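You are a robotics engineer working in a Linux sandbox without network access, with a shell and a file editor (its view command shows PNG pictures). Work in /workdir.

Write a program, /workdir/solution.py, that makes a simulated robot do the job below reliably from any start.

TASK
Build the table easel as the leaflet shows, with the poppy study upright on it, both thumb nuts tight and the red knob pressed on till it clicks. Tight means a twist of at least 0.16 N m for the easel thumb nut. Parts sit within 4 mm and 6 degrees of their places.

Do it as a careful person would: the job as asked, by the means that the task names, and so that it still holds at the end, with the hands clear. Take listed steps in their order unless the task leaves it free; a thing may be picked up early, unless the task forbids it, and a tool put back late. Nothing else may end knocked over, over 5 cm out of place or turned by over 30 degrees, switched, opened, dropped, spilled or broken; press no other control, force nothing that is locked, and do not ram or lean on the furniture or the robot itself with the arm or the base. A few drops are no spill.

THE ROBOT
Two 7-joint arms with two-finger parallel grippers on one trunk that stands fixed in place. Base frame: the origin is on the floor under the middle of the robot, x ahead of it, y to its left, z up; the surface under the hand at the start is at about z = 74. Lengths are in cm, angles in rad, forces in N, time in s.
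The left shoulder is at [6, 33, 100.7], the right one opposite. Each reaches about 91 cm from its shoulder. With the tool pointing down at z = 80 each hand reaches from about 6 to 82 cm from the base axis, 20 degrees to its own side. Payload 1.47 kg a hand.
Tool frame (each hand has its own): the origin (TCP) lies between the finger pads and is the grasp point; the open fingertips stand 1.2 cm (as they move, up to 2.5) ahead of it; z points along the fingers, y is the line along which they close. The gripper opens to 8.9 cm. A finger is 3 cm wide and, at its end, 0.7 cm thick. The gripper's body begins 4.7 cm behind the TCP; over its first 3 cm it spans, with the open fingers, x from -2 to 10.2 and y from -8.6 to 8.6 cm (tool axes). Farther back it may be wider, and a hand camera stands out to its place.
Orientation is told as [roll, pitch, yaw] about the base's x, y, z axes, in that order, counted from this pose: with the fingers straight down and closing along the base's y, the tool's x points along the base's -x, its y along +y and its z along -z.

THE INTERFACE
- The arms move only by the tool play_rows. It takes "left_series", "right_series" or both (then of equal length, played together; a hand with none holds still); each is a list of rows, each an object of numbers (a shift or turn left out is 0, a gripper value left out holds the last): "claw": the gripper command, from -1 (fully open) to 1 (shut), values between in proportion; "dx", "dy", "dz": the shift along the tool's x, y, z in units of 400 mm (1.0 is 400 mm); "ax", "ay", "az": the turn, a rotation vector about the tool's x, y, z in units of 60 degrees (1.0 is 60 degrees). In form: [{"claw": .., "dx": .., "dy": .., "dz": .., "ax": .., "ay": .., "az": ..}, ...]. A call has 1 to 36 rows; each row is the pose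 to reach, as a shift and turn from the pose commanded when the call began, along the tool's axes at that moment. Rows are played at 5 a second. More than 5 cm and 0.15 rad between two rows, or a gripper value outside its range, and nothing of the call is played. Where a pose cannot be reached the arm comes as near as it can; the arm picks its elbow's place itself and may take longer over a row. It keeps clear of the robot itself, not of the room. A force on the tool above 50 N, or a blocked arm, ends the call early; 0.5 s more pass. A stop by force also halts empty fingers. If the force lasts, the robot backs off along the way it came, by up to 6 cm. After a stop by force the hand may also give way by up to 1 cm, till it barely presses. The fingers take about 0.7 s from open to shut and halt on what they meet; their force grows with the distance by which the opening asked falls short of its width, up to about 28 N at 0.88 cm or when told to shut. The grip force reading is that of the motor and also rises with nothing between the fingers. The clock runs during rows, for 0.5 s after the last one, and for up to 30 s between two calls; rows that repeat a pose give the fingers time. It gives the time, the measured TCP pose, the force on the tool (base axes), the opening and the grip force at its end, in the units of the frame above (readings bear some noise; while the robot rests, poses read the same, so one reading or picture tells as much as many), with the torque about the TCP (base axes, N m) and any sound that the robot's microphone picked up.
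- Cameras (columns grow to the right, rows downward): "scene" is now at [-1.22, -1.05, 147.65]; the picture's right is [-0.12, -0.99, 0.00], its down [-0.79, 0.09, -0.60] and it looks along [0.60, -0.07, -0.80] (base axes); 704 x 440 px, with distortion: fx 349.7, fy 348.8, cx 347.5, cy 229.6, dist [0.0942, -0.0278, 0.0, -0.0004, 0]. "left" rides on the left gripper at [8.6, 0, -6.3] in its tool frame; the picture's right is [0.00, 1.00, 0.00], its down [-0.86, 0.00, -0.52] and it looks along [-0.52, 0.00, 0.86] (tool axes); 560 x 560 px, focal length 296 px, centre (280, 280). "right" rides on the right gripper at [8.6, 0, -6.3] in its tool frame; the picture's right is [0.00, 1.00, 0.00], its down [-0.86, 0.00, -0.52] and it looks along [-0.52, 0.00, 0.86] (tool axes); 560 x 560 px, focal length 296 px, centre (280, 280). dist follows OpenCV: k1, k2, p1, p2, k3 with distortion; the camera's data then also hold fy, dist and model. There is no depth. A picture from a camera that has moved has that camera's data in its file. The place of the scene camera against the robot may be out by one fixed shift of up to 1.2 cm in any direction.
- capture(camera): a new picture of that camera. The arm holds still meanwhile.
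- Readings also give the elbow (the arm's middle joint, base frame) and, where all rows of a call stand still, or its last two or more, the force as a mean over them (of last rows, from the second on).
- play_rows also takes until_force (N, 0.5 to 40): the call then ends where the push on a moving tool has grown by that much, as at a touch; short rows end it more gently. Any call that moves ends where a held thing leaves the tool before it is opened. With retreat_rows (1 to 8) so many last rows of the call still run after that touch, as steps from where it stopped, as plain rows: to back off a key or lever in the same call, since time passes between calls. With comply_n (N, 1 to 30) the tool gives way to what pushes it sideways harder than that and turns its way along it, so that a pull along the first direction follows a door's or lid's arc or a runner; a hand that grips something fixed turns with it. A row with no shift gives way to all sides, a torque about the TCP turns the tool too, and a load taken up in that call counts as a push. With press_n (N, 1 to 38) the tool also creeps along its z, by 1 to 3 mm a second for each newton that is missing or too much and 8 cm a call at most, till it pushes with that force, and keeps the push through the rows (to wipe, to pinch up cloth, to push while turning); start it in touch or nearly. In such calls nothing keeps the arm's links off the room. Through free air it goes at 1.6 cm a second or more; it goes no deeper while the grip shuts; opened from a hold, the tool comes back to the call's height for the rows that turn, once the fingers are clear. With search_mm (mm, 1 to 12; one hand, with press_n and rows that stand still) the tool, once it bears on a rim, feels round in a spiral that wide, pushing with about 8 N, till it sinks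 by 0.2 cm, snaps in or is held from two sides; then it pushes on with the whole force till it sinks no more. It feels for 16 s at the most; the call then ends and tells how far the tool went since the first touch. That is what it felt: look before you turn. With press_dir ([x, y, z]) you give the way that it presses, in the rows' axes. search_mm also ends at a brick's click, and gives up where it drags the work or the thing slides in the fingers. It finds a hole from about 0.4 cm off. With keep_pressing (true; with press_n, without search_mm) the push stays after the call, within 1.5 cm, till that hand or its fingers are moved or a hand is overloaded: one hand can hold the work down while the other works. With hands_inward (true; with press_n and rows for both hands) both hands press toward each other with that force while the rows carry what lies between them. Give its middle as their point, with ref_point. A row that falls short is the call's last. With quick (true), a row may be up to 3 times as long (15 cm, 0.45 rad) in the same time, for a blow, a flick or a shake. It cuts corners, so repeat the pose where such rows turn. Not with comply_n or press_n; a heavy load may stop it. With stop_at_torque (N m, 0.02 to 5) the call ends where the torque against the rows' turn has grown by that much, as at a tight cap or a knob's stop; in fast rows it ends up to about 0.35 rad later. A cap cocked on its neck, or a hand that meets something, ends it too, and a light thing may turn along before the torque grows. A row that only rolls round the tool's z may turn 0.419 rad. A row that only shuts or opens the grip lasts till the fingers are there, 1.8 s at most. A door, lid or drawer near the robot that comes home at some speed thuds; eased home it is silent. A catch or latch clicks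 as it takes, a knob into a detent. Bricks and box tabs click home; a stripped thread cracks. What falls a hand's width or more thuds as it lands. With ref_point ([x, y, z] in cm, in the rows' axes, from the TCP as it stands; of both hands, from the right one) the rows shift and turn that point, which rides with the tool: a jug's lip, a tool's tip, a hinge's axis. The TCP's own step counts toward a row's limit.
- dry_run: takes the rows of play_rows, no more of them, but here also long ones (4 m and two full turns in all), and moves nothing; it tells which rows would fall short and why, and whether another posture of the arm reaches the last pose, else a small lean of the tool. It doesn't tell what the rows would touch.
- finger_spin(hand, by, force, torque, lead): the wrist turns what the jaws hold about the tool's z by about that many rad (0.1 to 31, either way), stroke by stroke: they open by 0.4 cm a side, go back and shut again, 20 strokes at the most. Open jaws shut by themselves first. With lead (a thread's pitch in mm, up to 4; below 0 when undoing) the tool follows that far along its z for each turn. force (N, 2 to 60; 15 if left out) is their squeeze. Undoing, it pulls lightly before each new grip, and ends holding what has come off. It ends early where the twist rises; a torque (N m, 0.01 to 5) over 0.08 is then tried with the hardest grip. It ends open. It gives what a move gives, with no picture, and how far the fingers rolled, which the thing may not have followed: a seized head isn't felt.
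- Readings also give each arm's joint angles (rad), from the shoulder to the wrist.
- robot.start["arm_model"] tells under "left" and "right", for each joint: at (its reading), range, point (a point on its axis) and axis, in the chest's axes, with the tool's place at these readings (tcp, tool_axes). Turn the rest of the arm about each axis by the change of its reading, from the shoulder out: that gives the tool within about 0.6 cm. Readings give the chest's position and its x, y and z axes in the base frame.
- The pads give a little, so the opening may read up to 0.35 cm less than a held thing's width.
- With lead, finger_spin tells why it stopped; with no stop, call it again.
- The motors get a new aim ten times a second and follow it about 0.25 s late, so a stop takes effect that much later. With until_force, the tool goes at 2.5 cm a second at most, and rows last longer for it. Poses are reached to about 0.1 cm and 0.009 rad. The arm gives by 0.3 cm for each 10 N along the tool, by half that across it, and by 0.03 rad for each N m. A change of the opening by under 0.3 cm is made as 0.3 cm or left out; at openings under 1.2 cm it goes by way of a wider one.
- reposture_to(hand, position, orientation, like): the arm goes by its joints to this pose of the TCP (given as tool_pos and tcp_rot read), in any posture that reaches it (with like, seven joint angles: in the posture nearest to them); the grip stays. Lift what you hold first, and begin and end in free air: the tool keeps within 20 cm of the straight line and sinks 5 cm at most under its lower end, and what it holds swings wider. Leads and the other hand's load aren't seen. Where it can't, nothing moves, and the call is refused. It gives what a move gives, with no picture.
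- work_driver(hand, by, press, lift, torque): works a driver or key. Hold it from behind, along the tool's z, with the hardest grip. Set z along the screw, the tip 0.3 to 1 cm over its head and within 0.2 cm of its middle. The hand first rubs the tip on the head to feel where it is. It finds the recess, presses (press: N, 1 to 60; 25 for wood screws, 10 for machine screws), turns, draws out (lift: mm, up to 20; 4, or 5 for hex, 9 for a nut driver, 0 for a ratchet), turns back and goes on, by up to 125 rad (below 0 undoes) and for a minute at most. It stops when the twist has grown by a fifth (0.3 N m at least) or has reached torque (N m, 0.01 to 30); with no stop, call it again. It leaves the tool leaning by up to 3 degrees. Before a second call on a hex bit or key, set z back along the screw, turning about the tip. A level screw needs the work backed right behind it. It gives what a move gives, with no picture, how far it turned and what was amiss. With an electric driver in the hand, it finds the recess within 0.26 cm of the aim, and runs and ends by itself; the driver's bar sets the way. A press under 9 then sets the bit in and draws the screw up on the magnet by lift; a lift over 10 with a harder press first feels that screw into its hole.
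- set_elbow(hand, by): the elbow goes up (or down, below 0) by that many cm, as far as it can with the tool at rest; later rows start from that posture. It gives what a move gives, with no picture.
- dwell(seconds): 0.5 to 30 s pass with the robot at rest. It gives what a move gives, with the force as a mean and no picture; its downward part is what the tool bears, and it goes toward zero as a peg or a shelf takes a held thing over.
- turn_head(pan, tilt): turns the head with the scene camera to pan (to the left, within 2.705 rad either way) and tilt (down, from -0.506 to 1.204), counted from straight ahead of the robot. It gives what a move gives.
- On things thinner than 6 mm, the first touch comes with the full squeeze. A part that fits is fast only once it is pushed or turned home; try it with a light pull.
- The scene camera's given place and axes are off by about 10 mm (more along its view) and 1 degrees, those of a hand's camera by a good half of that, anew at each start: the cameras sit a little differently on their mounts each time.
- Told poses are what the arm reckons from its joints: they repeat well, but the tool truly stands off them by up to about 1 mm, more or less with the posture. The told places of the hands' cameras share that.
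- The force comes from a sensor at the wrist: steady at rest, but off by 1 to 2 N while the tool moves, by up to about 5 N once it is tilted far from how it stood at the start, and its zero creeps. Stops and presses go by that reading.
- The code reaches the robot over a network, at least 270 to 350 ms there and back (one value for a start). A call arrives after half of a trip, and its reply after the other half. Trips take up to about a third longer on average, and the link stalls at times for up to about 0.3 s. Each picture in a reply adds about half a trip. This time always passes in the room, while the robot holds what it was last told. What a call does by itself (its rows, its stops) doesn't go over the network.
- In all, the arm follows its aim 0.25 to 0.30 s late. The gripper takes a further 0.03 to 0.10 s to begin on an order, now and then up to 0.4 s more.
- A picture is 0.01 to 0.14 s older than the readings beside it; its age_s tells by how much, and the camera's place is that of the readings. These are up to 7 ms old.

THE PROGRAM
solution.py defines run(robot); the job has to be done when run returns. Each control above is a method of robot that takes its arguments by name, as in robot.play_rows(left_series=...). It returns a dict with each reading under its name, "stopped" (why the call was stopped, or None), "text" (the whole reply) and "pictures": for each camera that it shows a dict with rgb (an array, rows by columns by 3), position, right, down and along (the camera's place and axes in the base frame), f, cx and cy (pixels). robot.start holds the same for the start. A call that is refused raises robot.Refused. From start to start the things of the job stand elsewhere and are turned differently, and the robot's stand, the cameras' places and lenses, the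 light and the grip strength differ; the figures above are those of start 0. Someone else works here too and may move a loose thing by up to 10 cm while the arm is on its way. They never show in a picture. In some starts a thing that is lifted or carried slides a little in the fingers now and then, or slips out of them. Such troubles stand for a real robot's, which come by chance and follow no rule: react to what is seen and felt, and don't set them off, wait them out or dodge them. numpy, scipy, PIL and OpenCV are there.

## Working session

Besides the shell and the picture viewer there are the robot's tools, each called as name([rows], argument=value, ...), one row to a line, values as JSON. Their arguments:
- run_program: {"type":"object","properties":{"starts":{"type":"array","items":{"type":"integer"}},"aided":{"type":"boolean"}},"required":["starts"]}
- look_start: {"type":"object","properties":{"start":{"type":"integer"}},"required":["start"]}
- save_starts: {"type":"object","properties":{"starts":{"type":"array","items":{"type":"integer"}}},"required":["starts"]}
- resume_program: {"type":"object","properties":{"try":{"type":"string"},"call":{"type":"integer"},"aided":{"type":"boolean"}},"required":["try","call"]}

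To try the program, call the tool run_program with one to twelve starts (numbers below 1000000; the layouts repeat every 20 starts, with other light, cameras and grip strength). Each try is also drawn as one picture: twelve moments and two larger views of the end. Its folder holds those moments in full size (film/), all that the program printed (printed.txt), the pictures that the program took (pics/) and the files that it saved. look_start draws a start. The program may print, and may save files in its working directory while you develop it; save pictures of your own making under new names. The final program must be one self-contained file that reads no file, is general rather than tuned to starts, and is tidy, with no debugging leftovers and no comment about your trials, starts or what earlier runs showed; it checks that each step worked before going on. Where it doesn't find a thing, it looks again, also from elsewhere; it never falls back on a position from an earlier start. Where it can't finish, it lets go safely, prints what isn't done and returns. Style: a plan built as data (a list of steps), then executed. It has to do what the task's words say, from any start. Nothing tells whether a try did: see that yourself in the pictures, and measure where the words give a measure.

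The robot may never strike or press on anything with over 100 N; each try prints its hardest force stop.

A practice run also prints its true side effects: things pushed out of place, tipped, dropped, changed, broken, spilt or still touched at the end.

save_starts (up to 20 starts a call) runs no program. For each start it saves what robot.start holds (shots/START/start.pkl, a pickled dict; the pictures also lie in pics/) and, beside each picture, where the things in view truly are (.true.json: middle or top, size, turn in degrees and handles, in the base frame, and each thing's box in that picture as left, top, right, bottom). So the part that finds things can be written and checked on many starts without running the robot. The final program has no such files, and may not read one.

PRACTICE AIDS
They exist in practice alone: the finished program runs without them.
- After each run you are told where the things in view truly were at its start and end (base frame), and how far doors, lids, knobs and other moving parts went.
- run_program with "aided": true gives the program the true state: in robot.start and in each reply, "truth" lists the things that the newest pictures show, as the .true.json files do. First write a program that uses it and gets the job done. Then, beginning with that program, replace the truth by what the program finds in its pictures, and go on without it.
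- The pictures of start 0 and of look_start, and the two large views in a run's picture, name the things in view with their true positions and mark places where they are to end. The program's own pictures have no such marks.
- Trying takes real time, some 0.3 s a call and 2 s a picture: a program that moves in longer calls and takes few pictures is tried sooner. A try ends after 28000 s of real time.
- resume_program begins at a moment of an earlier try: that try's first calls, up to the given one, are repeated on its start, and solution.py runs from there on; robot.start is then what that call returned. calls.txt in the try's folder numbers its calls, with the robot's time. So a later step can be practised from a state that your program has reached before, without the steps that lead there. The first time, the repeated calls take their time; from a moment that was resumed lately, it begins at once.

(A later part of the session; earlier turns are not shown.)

```bash
cd /workdir; cat src/e_arm.py; cat fake.py | head -90
```

```text
# ---------------------------------------------------------------------------- the arms

class Trouble(Exception):
    """A step did not go as planned."""


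class NoWay(Trouble):
    """No move could be planned."""


class Impasse(Exception):
    """A step went wrong in such a way that another attempt could do harm."""


class Linkage:
    """The kinematics of one arm, for many postures at once."""
    WRISTS = ((0.0, 1.3), (1.5, 1.0), (-1.5, 1.0), (0.0, -0.7))
    NATURAL = np.array([0.0, 0.0, 0.5, 0.0, 0.12, 0.0, 0.0])
    MARGIN = np.array([0.4, 0.4, 0.4, 0.7, 0.4, 0.4, 0.4])
    LEVER = 25.0

    def __init__(self, start, side):
        model = start["arm_model"][side]
        chest = pose(start["chest position"], Rotation.from_matrix(
            np.transpose(start["chest axes"])).as_matrix())
        self.zero = np.array(model["at"], float)
        self.points = moved(chest, model["point"])
        self.axes = unit(model["axis"]) @ chest[:3, :3].T
        self.tool = chest @ pose(model["tcp"], Rotation.from_matrix(
            np.transpose(model["tool_axes"])).as_matrix())
        self.shoulder = self.points[0]
        self.low, self.high = np.transpose(model["range"]) + [[0.1], [-0.1]]
        self.low[3], self.high[3] = 0.45, 3.0
        self.screws = np.zeros((7, 4, 4))
        self.screws[:, :3, :3] = np.cross(np.eye(3), self.axes[:, None])
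        self.screws[:, :3, 3] = np.cross(self.points, self.axes)

    def forward(self, q):
        """Tool poses, and each joint's point and axis."""
        angle = (q - self.zero)[..., None, None]
        steps = (np.eye(4) + np.sin(angle) * self.screws
                 + (1 - np.cos(angle)) * (self.screws @ self.screws))
        for k in range(1, 7):
            steps[:, k] = steps[:, k - 1] @ steps[:, k]
        turned = steps[..., :3, :3]
        return (steps[:, 6] @ self.tool, (turned @ self.points[..., None])[..., 0]
                + steps[..., :3, 3], (turned @ self.axes[..., None])[..., 0])

    def strain(self, q):
        """How awkward the postures are, and the slope of that."""
        over = np.maximum(q - self.high + self.MARGIN, 0) + np.minimum(q - self.low - 0.4, 0)
        flat = np.maximum(0.45 - abs(q[:, 5]), 0)
        slope = 2 * self.NATURAL * q + 8 * over
        slope[:, 5] -= 8 * flat * np.sign(q[:, 5])
        return (self.NATURAL * q ** 2 + 4 * over ** 2).sum(1) + 4 * flat ** 2, slope

    def follow(self, q, goals, rounds=8, relax=0.0):
        """Postures near q that reach the goals, and whether they do."""
        for k in range(rounds + 1):
            T, points, axes = self.forward(q)
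            error = np.hstack([(goals[:, :3, 3] - T[:, :3, 3]) / self.LEVER, Rotation.from_matrix(
                goals[:, :3, :3] @ T[:, :3, :3].transpose(0, 2, 1)).as_rotvec()])
            if k == rounds:
                return q, np.linalg.norm(error, axis=1) < 0.004
            J = np.concatenate([np.cross(axes, T[:, None, :3, 3] - points) / self.LEVER, axes], 2)
            drift = -relax * self.strain(q)[1] * (k < rounds - 4)
            error -= (drift[:, None] @ J)[:, 0]
            step = drift + (J @ np.linalg.solve(J.transpose(0, 2, 1) @ J + 5e-4 * np.eye(6),
                                                error[..., None]))[..., 0]
            q = q + step / np.maximum(abs(step).max(1, keepdims=True) / 0.45, 1)
            if relax and k < rounds // 3:
                q[:, 6] = wrapped(q[:, 6])
                q[:, :6] = np.clip(q[:, :6], self.low[:6], self.high[:6])
            else:
                q = np.clip(q, self.low, self.high)

    def solve(self, goals):
        """Easy postures for the goals: the goals' indices and the postures."""
        wrist = goals[:, :3, 3] - 22 * goals[:, :3, 2] - self.shoulder
        index = np.repeat(np.flatnonzero(np.linalg.norm(wrist, axis=1) < 74), len(self.WRISTS))
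        q = np.tile([0, 0.1, 0, 1.5, 0, 0, 0], (len(index), 1))
        if not len(index):
            return index, q
        q[:, 0] = np.arctan2(wrist[index, 1], wrist[index, 0]) * np.sign(self.axes[0, 2])
        q[:, 4:6] = np.tile(self.WRISTS, (len(index) // len(self.WRISTS), 1))
        T, _, axes = self.forward(q)
        now, wanted = T[:, :3, 0], goals[index, :3, 0]
        q[:, 6] = np.arctan2((np.cross(now, wanted) * axes[:, 6]).sum(1), (now * wanted).sum(1))
        q, reached = self.follow(q, goals[index], 30, relax=0.15)
        return index[reached], q[reached]

    def gaps(self, q, obstacles, enough=3.0):
        """The least gap between the links and the obstacles in each posture."""
        return self.links(q).clearance(obstacles, enough).reshape(-1, 4).min(1)

    def links(self, q):
        """Four boxes for each posture: upper arm, two parts of the forearm, wrist."""
        T, p, axes = self.forward(q)
        back = T[:, :3, 2]
        elbow_end = p[:, 3] + 0.45 * (p[:, 4] - p[:, 3])
        a = np.stack([p[:, 1], p[:, 3], elbow_end, p[:, 5]], 1)
        b = np.stack([p[:, 3], elbow_end, p[:, 5], T[:, :3, 3] - 24.7 * back], 1)
        along = unit(b - a)
        across = unit(np.cross(axes[:, [3, 3, 3, 5]], along))
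        half = np.zeros(a.shape) + [[6.5, 8.5, 6.0], [6.0, 8.5, 5.0], [5.0, 5.5, 3.5], [4.6, 6.0, 4.2]]
        half[..., 2] += np.linalg.norm(b - a, axis=2) / 2
        return Boxes((a + b) / 2, np.stack([across, np.cross(along, across), along], 3), half)


class Arm:
    """One arm with its gripper and camera."""

    def __init__(self, robot, side):
        self.robot, self.side = robot, side
        self.linkage = Linkage(robot.start, side)
        self.load, self.grip = None, None
        self.engaged = False    # whether it has brought its load to the easel and must stay there
        self.clicked = False    # whether its load has been heard to click into place
        self.read(robot.start)
        self.aim = self.tool
        told = robot.start["pictures"][side]
        axes = Rotation.from_matrix(np.transpose([told[key] for key in ("right", "down", "along")]))
        self.mount = Guess(inv(self.tool) @ pose(told["position"], axes.as_matrix()),
                           cm=(0.45, 0.45, 0.9), rad=0.01)

    def read(self, reply):
        self.reply = reply
        value = {key.removeprefix(self.side + "_"): v for key, v in reply.items()}
        self.tool = pose(value["tool_pos"],
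                         Rotation.from_euler("xyz", value["tcp_rot"]).as_matrix() @ DOWN)
        self.chain = [self.tool]
        self.joints = np.array(value["joint angles"], float)
        self.opening = float(value["opening"])
        self.force = np.array(value["contact_force"], float)

    def command(self, name, **arguments):
        """Makes a call; tells whether it was taken."""
        try:
            self.read(getattr(self.robot, name)(**arguments))
        except self.robot.Refused as refusal:
            LOG("refused", name, refusal)
            return False
        LOG("  ", self.side, name, self.reply["stopped"], "force", self.force, "opening", self.opening)
        self.clicked |= any(word in str(self.reply.get("heard")) for word in ("click", "snap"))
        if self.load and "left the tool" in (self.reply["stopped"] or ""):
            self.aim = self.tool
            raise Trouble(f"the {self.load.kind.name} slipped out of the fingers")
        return True

    def play(self, poses, opening=None, **options):
        """Plays the poses as rows; tells whether the last one was reached."""
        for first in range(0, len(poses), 36):
            rows = []
            for T in poses[first:first + 36]:
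                twist = to_twist(inv(self.aim) @ T) / np.repeat([40, PI / 3], 3)
                rows.append(dict(zip(("dx", "dy", "dz", "ax", "ay", "az"), map(float, twist))))
                if opening is not None:
                    rows[-1]["claw"] = float(np.clip(1 - 2 * opening / WIDE_OPEN, -1, 1))
            if not self.command("play_rows", **{f"{self.side}_series": rows}, **options):
                raise Trouble(f"a move of the {self.side} arm was refused")
            distance, angle = gap(T, self.tool)
            self.aim = self.tool if self.reply["stopped"] or distance > 0.17 or angle > 0.015 else T
            if self.reply["stopped"] or distance > 0.6 or angle > 0.04:
                return False
        return True

    def path(self, *goals, step=3.5, start=None):
        poses = [self.aim if start is None else start]
        for goal in goals:
            distance, angle = gap(poses[-1], goal)
            n = int(max(distance / step, angle / 0.11)) + 1
            poses += between(poses[-1], goal, np.arange(1, n + 1) / n)
        return poses[1:]

    def move(self, *goals, step=3.5, opening=None, **options):
        return self.play(self.path(*goals, step=step), opening, **options)

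    def press(self, way, force, **options):
        """Lets the tool creep along a way till it presses with a force."""
        self.play([self.aim], press_n=force, press_dir=(way @ self.aim[:3, :3]).tolist(), **options)
        self.aim = self.tool

    def set_fingers(self, opening):
        if abs(opening - self.opening) > 0.25:
            self.play([self.aim], opening)

    def swing(self, q, goal=None):
        """Goes straight by the joints to a posture. A swing that is refused is made in two
        halves, or as rows if it is short."""
        tools = self.linkage.forward(np.linspace(self.joints, q, 9))[0]
        goal = tools[-1] if goal is None else goal
        angles = Rotation.from_matrix(goal[:3, :3] @ DOWN).as_euler("xyz")
        if self.command("reposture_to", hand=self.side, position=goal[:3, 3].tolist(),
                        orientation=angles.tolist(), like=q.tolist()):
            self.aim = goal
        elif abs(q - self.joints).max() > 0.45:
            self.swing((self.joints + q) / 2)
            self.swing(q, goal)
        else:
            self.move(*tools[2:-1:2], goal)
        if self.reply["stopped"] or gap(goal, self.tool)[0] > 1.0:
            self.aim = self.tool
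            raise Trouble(f"the {self.side} arm was stopped on its way")

    def holds(self):
        """Whether the fingers are still as far apart as their load is wide."""
        return self.opening > self.grip.width - 0.5

    def hand(self, opening=None):
        """The gripper and what it holds, in the tool frame."""
        boxes = hand_boxes(self.opening if opening is None else opening)
        if self.load:
            boxes += self.load.shape.hull.at(self.load.local)
        return boxes

    def boxes(self):
        return self.linkage.links(self.joints[None]) + self.hand().at(self.tool)

    def capture(self, other):
        """A picture. The other arm may stand in it."""
        picture = self.robot.capture(camera=self.side)["pictures"][self.side]
        self.chain = [self.tool, Guess(SAME, *DRIFT)]
        robot = hand_boxes(self.opening)[:-3].grown(0.1).at(self.tool)
        robot += other.linkage.links(other.joints[None])
        robot += hand_boxes(other.opening).grown(0.15).at(other.tool)
        return View(picture, self.chain + [self.mount], robot)


"""plans whole jobs against a kinematic stand-in for the robot, without pictures"""
from dev import *
import traceback
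VERB=[0]; T0=[0.]
def LOG(*a):
    if VERB[0]>1 or VERB[0] and a[0] in('grasp','clearing','relay','base track','rehearsed','drag','seating','viewpoints','viewpoint failed:','====',"retire","TROUBLE"): print('   ',round(T0[0]),*[np.round(x,2).tolist() if isinstance(x,(float,np.ndarray,np.floating)) else x for x in a])
def SHOW(*a): return ''
exec(compile(source(),'all.py','exec')); open('all.py','w').write(source())
class Fake:
    class Refused(Exception): pass
    def __init__(s,start):
        s.start=start; s.state={k:v for k,v in start.items() if k not in('pictures','text')}; s.state['stopped']=None; s.state['text']=''; s.state['heard']='snap'; s.t=0; s.L={k:Linkage(start,k) for k in('left','right')}; s.short=0; s.hits=[]; s.risk=s.carry=0
    def put(s,side,T,q):
        s.state[side+'_tool_pos']=T[:3,3].copy(); s.state[side+'_tcp_rot']=Rotation.from_matrix(T[:3,:3]@DOWN).as_euler('xyz'); s.state[side+'_joint angles']=q; T0[0]=s.t; return dict(s.state)
    def hit(s,side,q,what):
        arm=s.b.arms[side=='right']; o=s.b.other(arm); things=[t for t in s.b.scene.things if t.guess and t is not arm.load and not(t.carrier is not None and t.carrier is arm.load)]
        tools=s.L[side].forward(q)[0]
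        for name,B in [(t.kind.name,t.shape.hull.at(t.T)) for t in things]+[('room',s.b.scene.room()),('other',o.boxes())]:
            g=min(arm.hand().gaps(tools,B).min(),s.L[side].gaps(q,B).min())
            if g<0.0: s.hits.append((what,name,round(float(g),2))); LOG('====','HIT',side,name,np.minimum(arm.hand().gaps(tools,B),s.L[side].gaps(q,B)).round(1))
    def reposture_to(s,hand,position,orientation,like):
        s.hit(hand,np.linspace(s.state[hand+'_joint angles'],like,30),'swing')
        arm=s.b.arms[hand=='right']
        if arm.load: s.risk+=s.b.exposure(arm,np.linspace(arm.joints,like,10)).mean()*(1.1+seconds(np.array(like),arm.joints)); s.carry+=1.1+seconds(np.array(like),arm.joints)
        s.t+=1.1+seconds(np.array(like),np.array(s.state[hand+'_joint angles']))
        return s.put(hand,pose(position,Rotation.from_euler('xyz',orientation).as_matrix()@DOWN),np.array(like))
    def play_rows(s,until_force=None,**k):
        side='left' if 'left_series' in k else 'right'; arm=s.b.arms[side=='right']; q=arm.joints[None]; rows=k[side+'_series']; s.t+=1+.2*len(rows)
        for r in rows:
            T=arm.aim@from_twist(np.array([r[c] for c in('dx','dy','dz','ax','ay','az')])*np.repeat([40,PI/3],3)); q,ok=s.L[side].follow(q,T[None])
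            if not ok[0]: s.short+=1; print('      row falls short',side,T[:3,3].round(1),q.round(2)); break
        if 'claw' in r: s.state[side+'_opening']=max(4.45*(1-r['claw']),s.width if r['claw']>.99 else 0)
        return s.put(side,T,q[0])
    def finger_spin(s,hand,**k): s.t+=150; return dict(s.state,stopped='torque asked for')
class FB(Builder):
    def look(s,*arms): s.robot.t+=.4*len(arms); return []
    def still_there(s,*a): return True
    def examine(s,*a): return True
    def check_base(s): return []
    def grasp(s,thing,stance): s.robot.width=stance.grip.width; return super().grasp(thing,stance)
def job(n):
    r=Fake(load(n)); b=r.b=FB(r); b.robot=r; sc=b.scene; sc.measure=lambda views,things,*a,**k:[[] for t in things]; sc.confirms=lambda *a:True
    M,th,sc.bare,sc.top,sc.near_edge=pickle.load(open(f'v/scene{n}.pkl','rb'))
    for t,(name,T) in zip(sc.things,th): assert t.kind.name==name; t.set(T)
    sc.base.guess=Guess(sc.base.T); sc.base.offset=SAME
    t0=time.time(); events=[]
    sh=b.shift_thing
    def shift_thing(thing,*a): events.append(thing.kind.name); return sh(thing,*a)
    b.shift_thing=shift_thing
    dr=b.drag
    def drag(track): events.append('DRAG'); return dr(track)
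    b.drag=drag
    try:
        for step in PLAN: LOG('====',step.name); b.do(step)
        res='ok'
    except (Trouble,Impasse) as e:
        res=f'{step.name}: {e}'
        if VERB[0]: traceback.print_exc(limit=-3)
    print(n,res,'| site',np.round(b.site,2) if b.site is not None else None,'t',round(r.t),'cpu',round(time.time()-t0),'short',r.short,'risk %.0f/%.0f'%(r.risk,r.carry),r.hits,events,flush=True)
    return b
def plot(b,label=''):
    S=5; im=np.full((100*S,130*S,3),255,np.uint8); P=lambda c:np.int32(np.c_[(55-c[:,1])*S,(105-c[:,0])*S])
    ii,jj=np.nonzero(b.scene.bare); pts=P(np.c_[Chart.ORIGIN[0]+ii*.3,Chart.ORIGIN[1]+jj*.3]); ok=((pts>=0)&(pts<(130*S-2,100*S-2))).all(1)
    for d in((0,0),(0,1),(1,0),(1,1)): im[pts[ok,1]+d[0],pts[ok,0]+d[1]]=225
    for t in b.scene.known():
        for c in t.shape.hull.at(t.T).corners(): cv2.polylines(im,[cv2.convexHull(P(c))],True,(0,0,200) if t.carrier else (150,60,0),1,cv2.LINE_AA)
        if not t.carrier: cv2.putText(im,t.kind.name[:4],tuple(P(t.T[None,:3,3])[0]+(4,-4)),0,.35,(0,0,0),1)
    for a in b.arms:
        for c in a.boxes().corners(): cv2.polylines(im,[cv2.convexHull(P(c))],True,(0,170,0),1,cv2.LINE_AA)
    cv2.putText(im,label,(5,15),0,.5,(0,0,0),1); return im
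if __name__=='__main__':
    a=sys.argv[1:]; VERB[0]=a.count('-v'); a=[int(x) for x in a if x!='-v']
    for n in a or [n for n in range(20) if os.path.exists(f'v/scene{n}.pkl')]: b=job(n); cv2.imwrite(f'v/fk{n}.png',plot(b,str(n)))
```

```bash
cd /workdir; timeout 500 python3 fdrop.py 0 clamp -v 2>&1 | grep -n -B12 -A6 "no clear way" | cut -c1-200 | head -60
```

```text
(no output)
```

```bash
cd /workdir; timeout 250 python3 fdrop.py 0 clamp 2>&1 | cut -c1-200 & timeout 250 python3 fdrop.py 3 clamp 2>&1 | cut -c1-200; wait
```

```text
3 clamp 0 [65. 20.] ok []  t 38 cpu 1
3 clamp 1 [72. 12.] ok ['H', 'cla']  t 83 cpu 2
3 clamp 2 [ 58. -21.] no hand can get at the clamp []  t 0 cpu 0
3 clamp 3 [76. 12.] no hand can get at the clamp []  t 0 cpu 0
3 clamp 4 [ 56. -20.] no hand can get at the clamp []  t 0 cpu 0
3 clamp 5 [ 54. -22.] ok ['cla']  t 79 cpu 3
0 clamp 0 [82. 22.] ok []  t 35 cpu 1
0 clamp 1 [ 63. -16.] ok ['H', 'cla']  t 86 cpu 1
0 clamp 2 [46.  3.] ok ['cla']  t 67 cpu 1
0 clamp 3 [84. 22.] no hand can get at the clamp []  t 0 cpu 0
0 clamp 4 [78. 20.] ok []  t 36 cpu 1
0 clamp 5 [82. 20.] no hand can get at the clamp []  t 0 cpu 0
```

```bash
cd /workdir; cat > /tmp/e.py <<'E'
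from ed import *
sub('i_handle.py','''        for k, stance in sorted(options, key=lambda option: option[1].cost):
            links = arm.linkage.links(q[k][None]), taker.linkage.links(stance.q[None])
            if not (stance.sweep().touch(links[0], 2.5) or links[1].touch(holder.at(tools[k]), 2.5)):
                LOG("hand over", thing.kind.name)
                self.travel(arm, tools[k], q[k])
                arm.engaged = True
                if not self.grasp(thing, stance):
                    break
                return self.let_go(arm)
''','''        for k, stance in sorted(options, key=lambda option: option[1].cost)[:60]:
            links = arm.linkage.links(q[k][None]), taker.linkage.links(stance.q[None])
            if stance.sweep().touch(links[0], 2.5) or links[1].touch(holder.at(tools[k]), 2.5):
                continue
            LOG("hand over", thing.kind.name)
            with contextlib.suppress(NoWay):
                arm.engaged = False
                self.travel(arm, tools[k], q[k])
                arm.engaged = True
                if not self.grasp(thing, stance):
                    break
                return self.let_go(arm)
''')
E
PYTHONPATH=. python3 /tmp/e.py; ./fk.sh $(ls v/scene*.pkl | tr -dc '0-9\n')
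```

```text
      row falls short left [ 53.5 -13.   98.4] [[ 0.68  1.06  0.1   0.45  0.09  1.83 -2.09]]
      row falls short left [ 53.6 -13.5  98.4] [[ 0.69  1.01  0.08  0.45  0.1   1.81 -2.09]]
      row falls short right [ 37.5 -23.9  83.3] [[ 0.12 -0.4   0.13  3.   -0.75  0.16 -2.04]]
0 ok | site [59.   -4.   -0.15] t 1041 cpu 18 short 0 risk 2/98 [] ['ledge', 'DRAG', 'brace', 'brace', 'nut', 'clamp']
1 ok | site [ 51.5 -10.    0.3] t 1029 cpu 18 short 0 risk 2/89 [] ['ledge', 'brace', 'DRAG', 'brace']
2 ok | site [56.5 -7.   0. ] t 973 cpu 17 short 1 risk 1/78 [] ['ledge', 'brace', 'DRAG']
3 ok | site [ 54. -10.   0.] t 924 cpu 15 short 0 risk 1/70 [] ['DRAG', 'brace']
4 ok | site [56.5 -4.   0. ] t 1034 cpu 17 short 0 risk 2/94 [] ['ledge', 'rail', 'DRAG', 'brace', 'brace', 'clamp', 'knob']
5 right pin: the right arm cannot make way | site [54.   -4.   -0.15] t 314 cpu 8 short 0 risk 0/19 [] ['DRAG', 'brace']
6 ok | site [54.  -7.   0.3] t 962 cpu 17 short 0 risk 1/80 [] ['ledge', 'DRAG', 'brace']
7 ok | site [51.5  -7.   -0.15] t 1042 cpu 20 short 0 risk 2/92 [] ['ledge', 'brace', 'DRAG', 'brace', 'clamp']
8 ok | site [54.   -7.   -0.15] t 950 cpu 19 short 0 risk 2/75 [] ['DRAG', 'brace', 'ledge']
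9 ok | site [54.  -4.  -0.3] t 1037 cpu 19 short 0 risk 4/94 [] ['ledge', 'rail', 'DRAG', 'brace', 'brace', 'clamp']
10 ok | site [59.  -7.  -0.3] t 994 cpu 20 short 0 risk 1/77 [] ['DRAG', 'brace']
11 ok | site [56.5 -4.   0. ] t 936 cpu 17 short 0 risk 1/71 [] ['ledge', 'DRAG']
12 red knob: the right arm cannot make way | site [49.  -7.   0.3] t 1068 cpu 20 short 0 risk 1/68 [] ['ledge', 'DRAG', 'brace', 'brace']
14 ok | site [54.  2.  0.] t 1027 cpu 20 short 0 risk 5/90 [] ['ledge', 'rail', 'brace', 'DRAG', 'brace']
15 ok | site [ 51.5 -10.    0. ] t 981 cpu 18 short 0 risk 1/76 [] ['ledge', 'DRAG', 'brace']
16 ok | site [54. -4.  0.] t 1127 cpu 21 short 0 risk 3/98 [] ['ledge', 'brace', 'beaker', 'DRAG', 'DRAG', 'brace', 'clamp', 'knob']
17 ok | site [59.  -7.  -0.3] t 956 cpu 17 short 0 risk 1/72 [] ['DRAG', 'brace']
18 ok | site [59.  -4.  -0.3] t 987 cpu 17 short 0 risk 2/86 [] ['DRAG', 'brace']
19 ok | site [ 56.5 -10.    0.3] t 953 cpu 17 short 3 risk 1/77 [] ['DRAG']
```

```bash
cd /workdir; (python3 fake.py 5 -v -v 2>&1 | tail -60 | cut -c1-220 > /tmp/o5) & python3 fake.py 12 -v -v 2>&1 | tail -60 | cut -c1-220 > /tmp/o12; wait; grep -v "play_rows" /tmp/o5 | head -50; grep -v play_rows /tmp/o12 | head -40
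```

```text
    155 pushed -0.45 of -0.45
    155 in hand [0.0, 0.0, 0.0, 0.0, 0.0, 0.0]
    155 line up [[-0.0, -0.0, 0.45]] [0.0, -0.0, 0.0]
    160 pushed 0.6 of 0.6
    160 left 1.4
    163 ==== right pin
    163 grasp pin left 0 0.86 [26.73, -19.16, 77.62]
    166    left reposture_to None force [0.0, 0.0, 0.0] opening 8.9
    167 TROUBLE the right arm cannot make way
    167 grasp pin left 0 0.79 [26.73, -19.16, 77.62]
    167 TROUBLE the right arm cannot make wayTraceback (most recent call last):
  File "/workdir/fake.py", line 54, in job
    for step in PLAN: LOG('====',step.name); b.do(step)
                                             ~~~~^^^^^^
  File "all.py", line 2695, in do
    raise Impasse(reasons[-1])
Impasse: the right arm cannot make way

    172    left reposture_to None force [0.0, 0.0, 0.0] opening 8.9
    180    left reposture_to None force [0.0, 0.0, 0.0] opening 8.9
    184    left reposture_to None force [0.0, 0.0, 0.0] opening 8.9
    188    right reposture_to None force [0.0, 0.0, 0.0] opening 8.87
    196    right reposture_to None force [0.0, 0.0, 0.0] opening 8.87
    200    right reposture_to None force [0.0, 0.0, 0.0] opening 8.87
    200 grasp pin left 0 0.79 [26.73, -19.16, 77.62]
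    203    left reposture_to None force [0.0, 0.0, 0.0] opening 8.9
    203 TROUBLE the right arm cannot make way
    208    left reposture_to None force [0.0, 0.0, 0.0] opening 8.9
    216    left reposture_to None force [0.0, 0.0, 0.0] opening 8.9
    220    left reposture_to None force [0.0, 0.0, 0.0] opening 8.9
    225    right reposture_to None force [0.0, 0.0, 0.0] opening 8.87
    233    right reposture_to None force [0.0, 0.0, 0.0] opening 8.87
    237    right reposture_to None force [0.0, 0.0, 0.0] opening 8.87
    237 grasp pin left 0 0.79 [26.73, -19.16, 77.62]
    240    left reposture_to None force [0.0, 0.0, 0.0] opening 8.9
    240 TROUBLE the right arm cannot make way
    245    left reposture_to None force [0.0, 0.0, 0.0] opening 8.9
    253    left reposture_to None force [0.0, 0.0, 0.0] opening 8.9
    257    left reposture_to None force [0.0, 0.0, 0.0] opening 8.9
    262    right reposture_to None force [0.0, 0.0, 0.0] opening 8.87
    270    right reposture_to None force [0.0, 0.0, 0.0] opening 8.87
    274    right reposture_to None force [0.0, 0.0, 0.0] opening 8.87
    274 grasp pin left 0 0.79 [26.73, -19.16, 77.62]
    277    left reposture_to None force [0.0, 0.0, 0.0] opening 8.9
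    277 TROUBLE the right arm cannot make way
    282    left reposture_to None force [0.0, 0.0, 0.0] opening 8.9
    290    left reposture_to None force [0.0, 0.0, 0.0] opening 8.9
    294    left reposture_to None force [0.0, 0.0, 0.0] opening 8.9
    299    right reposture_to None force [0.0, 0.0, 0.0] opening 8.87
    307    right reposture_to None force [0.0, 0.0, 0.0] opening 8.87
    901    left reposture_to None force [0.0, 0.0, 0.0] opening 3.7
    902    left reposture_to None force [0.0, 0.0, 0.0] opening 3.7
    902 viewpoints 94 31 [1.9, 2.0, 2.01]
    905    right reposture_to None force [0.0, 0.0, 0.0] opening 8.9
    905 in hand [0.0, 0.0, 0.0, 0.0, 0.0, 0.0]
    905 line up [[-0.0, -0.0, 3.7]] [0.0, -0.0, 0.0]
    909 pushed -0.45 of -0.45
    909 in hand [0.0, 0.0, 0.0, 0.0, 0.0, 0.0]
    909 line up [[-0.0, -0.0, 0.45]] [0.0, -0.0, 0.0]
    913 pushed 0.6 of 0.6
    913 left 1.9
    917 ==== red knob
    917 grasp knob left 0 0.06 [21.74, -24.82, 77.24]
    919    left reposture_to None force [0.0, 0.0, 0.0] opening 8.9
    919 TROUBLE the right arm cannot make way
    919 grasp knob left 0 0.17 [21.74, -24.82, 77.24]
    919 TROUBLE the right arm cannot make way
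    926    left reposture_to None force [0.0, 0.0, 0.0] opening 8.9
    934    left reposture_to None force [0.0, 0.0, 0.0] opening 8.9
    938    left reposture_to None force [0.0, 0.0, 0.0] opening 8.9
    940    right reposture_to None force [0.0, 0.0, 0.0] opening 8.9
    943    right reposture_to None force [0.0, 0.0, 0.0] opening 8.9
    951    right reposture_to None force [0.0, 0.0, 0.0] opening 8.9
    954    right reposture_to None force [0.0, 0.0, 0.0] opening 8.9
    954 grasp knob left 0 0.09 [21.74, -24.82, 77.24]
    957    left reposture_to None force [0.0, 0.0, 0.0] opening 8.9
    957 TROUBLE the right arm cannot make way
    963    left reposture_to None force [0.0, 0.0, 0.0] opening 8.9
    971    left reposture_to None force [0.0, 0.0, 0.0] opening 8.9
    974    left reposture_to None force [0.0, 0.0, 0.0] opening 8.9
    980    right reposture_to None force [0.0, 0.0, 0.0] opening 8.9
    987    right reposture_to None force [0.0, 0.0, 0.0] opening 8.9
    991    right reposture_to None force [0.0, 0.0, 0.0] opening 8.9
    991 grasp knob left 0 0.09 [21.74, -24.82, 77.24]
    994    left reposture_to None force [0.0, 0.0, 0.0] opening 8.9
    994 TROUBLE the right arm cannot make way
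    1000    left reposture_to None force [0.0, 0.0, 0.0] opening 8.9
    1008    left reposture_to None force [0.0, 0.0, 0.0] opening 8.9
    1011    left reposture_to None force [0.0, 0.0, 0.0] opening 8.9
    1017    right reposture_to None force [0.0, 0.0, 0.0] opening 8.9
```

```bash
cd /workdir; cat > /tmp/d.py <<'E'
from fake import *
import sys
orig=Mover.retire
def retire(self,arm,taken=Boxes(),first_try=True):
    try: return orig(self,arm,taken,first_try)
    except NoWay:
        if not first_try:
            obstacles = self.obstacles(arm) + self.other(arm).boxes() + taken.grown(1.5)
            print('arm',arm.side,arm.tool[:3,3],arm.joints.round(2),'other',self.other(arm).tool[:3,3])
            print('now gap',arm.boxes().clearance(taken).round(1))
            for x, y, z in ((32, 44, 108), (27, 58, 112), (15, 66, 116)):
                spot = pose((x, np.sign(arm.linkage.shoulder[1]) * y, z), DOWN)
                tools = np.array([spot @ turn(Z, k * PI / 6) for k in range(12)])
                i,q=arm.linkage.solve(tools)
                print(len(i),arm.linkage.links(q).clearance(taken,9).reshape(-1,4).max(0).round(1),arm.hand().gaps(tools,taken,9).max())
            print(taken.middle.round(0)[:8])
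            raise SystemExit
        raise
Mover.retire=retire
job(int(sys.argv[1]))
E
(PYTHONPATH=. python3 /tmp/d.py 5 > /tmp/o5) & PYTHONPATH=. python3 /tmp/d.py 12 > /tmp/o12; wait; cat /tmp/o5 /tmp/o12
```

```text
Traceback (most recent call last):
  File "/tmp/d.py", line 1, in <module>
    from fake import *
  File "/workdir/fake.py", line 2, in <module>
    from dev import *
  File "/workdir/dev.py", line 3, in <module>
    import numpy as np, cv2
ModuleNotFoundError: No module named 'cv2'
Traceback (most recent call last):
  File "/tmp/d.py", line 1, in <module>
    from fake import *
  File "/workdir/fake.py", line 2, in <module>
    from dev import *
  File "/workdir/dev.py", line 3, in <module>
    import numpy as np, cv2
ModuleNotFoundError: No module named 'cv2'
```

```bash
cd /workdir; echo $PYTHONPATH; cp /tmp/d.py dd.py; (python3 dd.py 5 > /tmp/o5) & python3 dd.py 12 > /tmp/o12; wait; cat /tmp/o5 /tmp/o12
```

```text
arm right [47.226 -9.336 84.782] [ 0.1   0.38  0.06  2.09  0.98  1.19 -0.75] other [ 32.  44. 108.]
now gap [-2.6  3.   3.   3.   3.   3.   3.   3.   3.   3.   3.   3.   3.   3.   3.   3.   3.   3.   3.   3.   3. ]
40 [1.1 9.  9.  9. ] 9.0
40 [1.1 9.  9.  9. ] 9.0
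40 [-0.4  9.   9.   9. ] 9.0
[[  8.  25. 113.]
 [ 11.  11. 122.]
 [ 15.  -4. 113.]
 [ 17. -16. 108.]
 [ 28. -24.  85.]
 [ 27. -14.  85.]
 [ 27. -24.  85.]
 [ 27. -14.  85.]]
arm right [ 49.192 -15.521  98.28 ] [-0.24  0.34  0.05  2.23  1.45  1.75 -2.6 ] other [ 32.  44. 108.]
now gap [-3.7  0.3  3.   3.   3.   3.   3.   3.   3.   3.   3.   3.   3.   3.   3.   3.   3.   3.   3.   3.   3. ]
40 [0.8 9.  9.  9. ] 9.0
40 [1.1 9.  9.  9. ] 9.0
40 [1.6 9.  9.  9. ] 9.0
[[  9.  24. 112.]
 [ 14.   7. 120.]
 [ 18.  -9. 114.]
 [ 21. -21. 110.]
 [ 25. -21.  84.]
 [ 18. -28.  84.]
 [ 25. -21.  85.]
 [ 18. -28.  85.]]
```

```bash
cd /workdir; cat > e9.py <<'E'
from ed import *
sub('h_motion.py','''        obstacles = self.obstacles(arm) + self.other(arm).boxes() + taken.grown(1.5)
        for x, y, z in ((32, 44, 108), (27, 58, 112), (15, 66, 116)):
            spot = pose((x, np.sign(arm.linkage.shoulder[1]) * y, z), DOWN)
            if gap(spot, arm.tool)[0] < 3 and not arm.boxes().touch(taken, 2.5):
                return
''','''        spots = (32, 44, 108), (27, 58, 112), (15, 66, 116)
        for margin, (x, y, z) in itertools.product((2.5, 0.1), spots):
            spot = pose((x, np.sign(arm.linkage.shoulder[1]) * y, z), DOWN)
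            if gap(spot, arm.tool)[0] < 3 and not arm.boxes().touch(taken, margin):
                return
            obstacles = self.obstacles(arm) + self.other(arm).boxes() + taken.grown(margin - 1)
''')
E
python3 e9.py; grep -n "def grown" -A4 src/a_math.py; ./fk.sh 5 12 19 2
```

```text
132:    def grown(self, by):
133-        return Boxes(self.middle, self.axes, np.maximum(self.half + by, 0.01))
134-
135-    def extent(self):
136-        return (abs(self.axes) @ self.half[..., None])[..., 0]
      row falls short left [ 53.5 -13.   98.4] [[ 0.68  1.06  0.1   0.45  0.09  1.83 -2.09]]
      row falls short left [ 53.6 -13.5  98.4] [[ 0.69  1.01  0.08  0.45  0.1   1.81 -2.09]]
      row falls short right [ 37.5 -23.9  83.3] [[ 0.12 -0.4   0.13  3.   -0.75  0.16 -2.04]]
2 ok | site [56.5 -7.   0. ] t 973 cpu 17 short 1 risk 1/78 [] ['ledge', 'brace', 'DRAG']
5 ok | site [54.   -4.   -0.15] t 953 cpu 17 short 0 risk 1/82 [] ['DRAG', 'brace']
12 ok | site [49.  -7.   0.3] t 1001 cpu 18 short 0 risk 1/75 [] ['ledge', 'DRAG', 'brace', 'brace']
19 ok | site [ 56.5 -10.    0.3] t 953 cpu 17 short 3 risk 1/77 [] ['DRAG']
```

```bash
cd /workdir; python3 mk.py; rm -rf src_020; cp -r src src_020; df -h /workdir | tail -1
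```

```text
/dev/vda        252G  4.0G   78G   5% /
```

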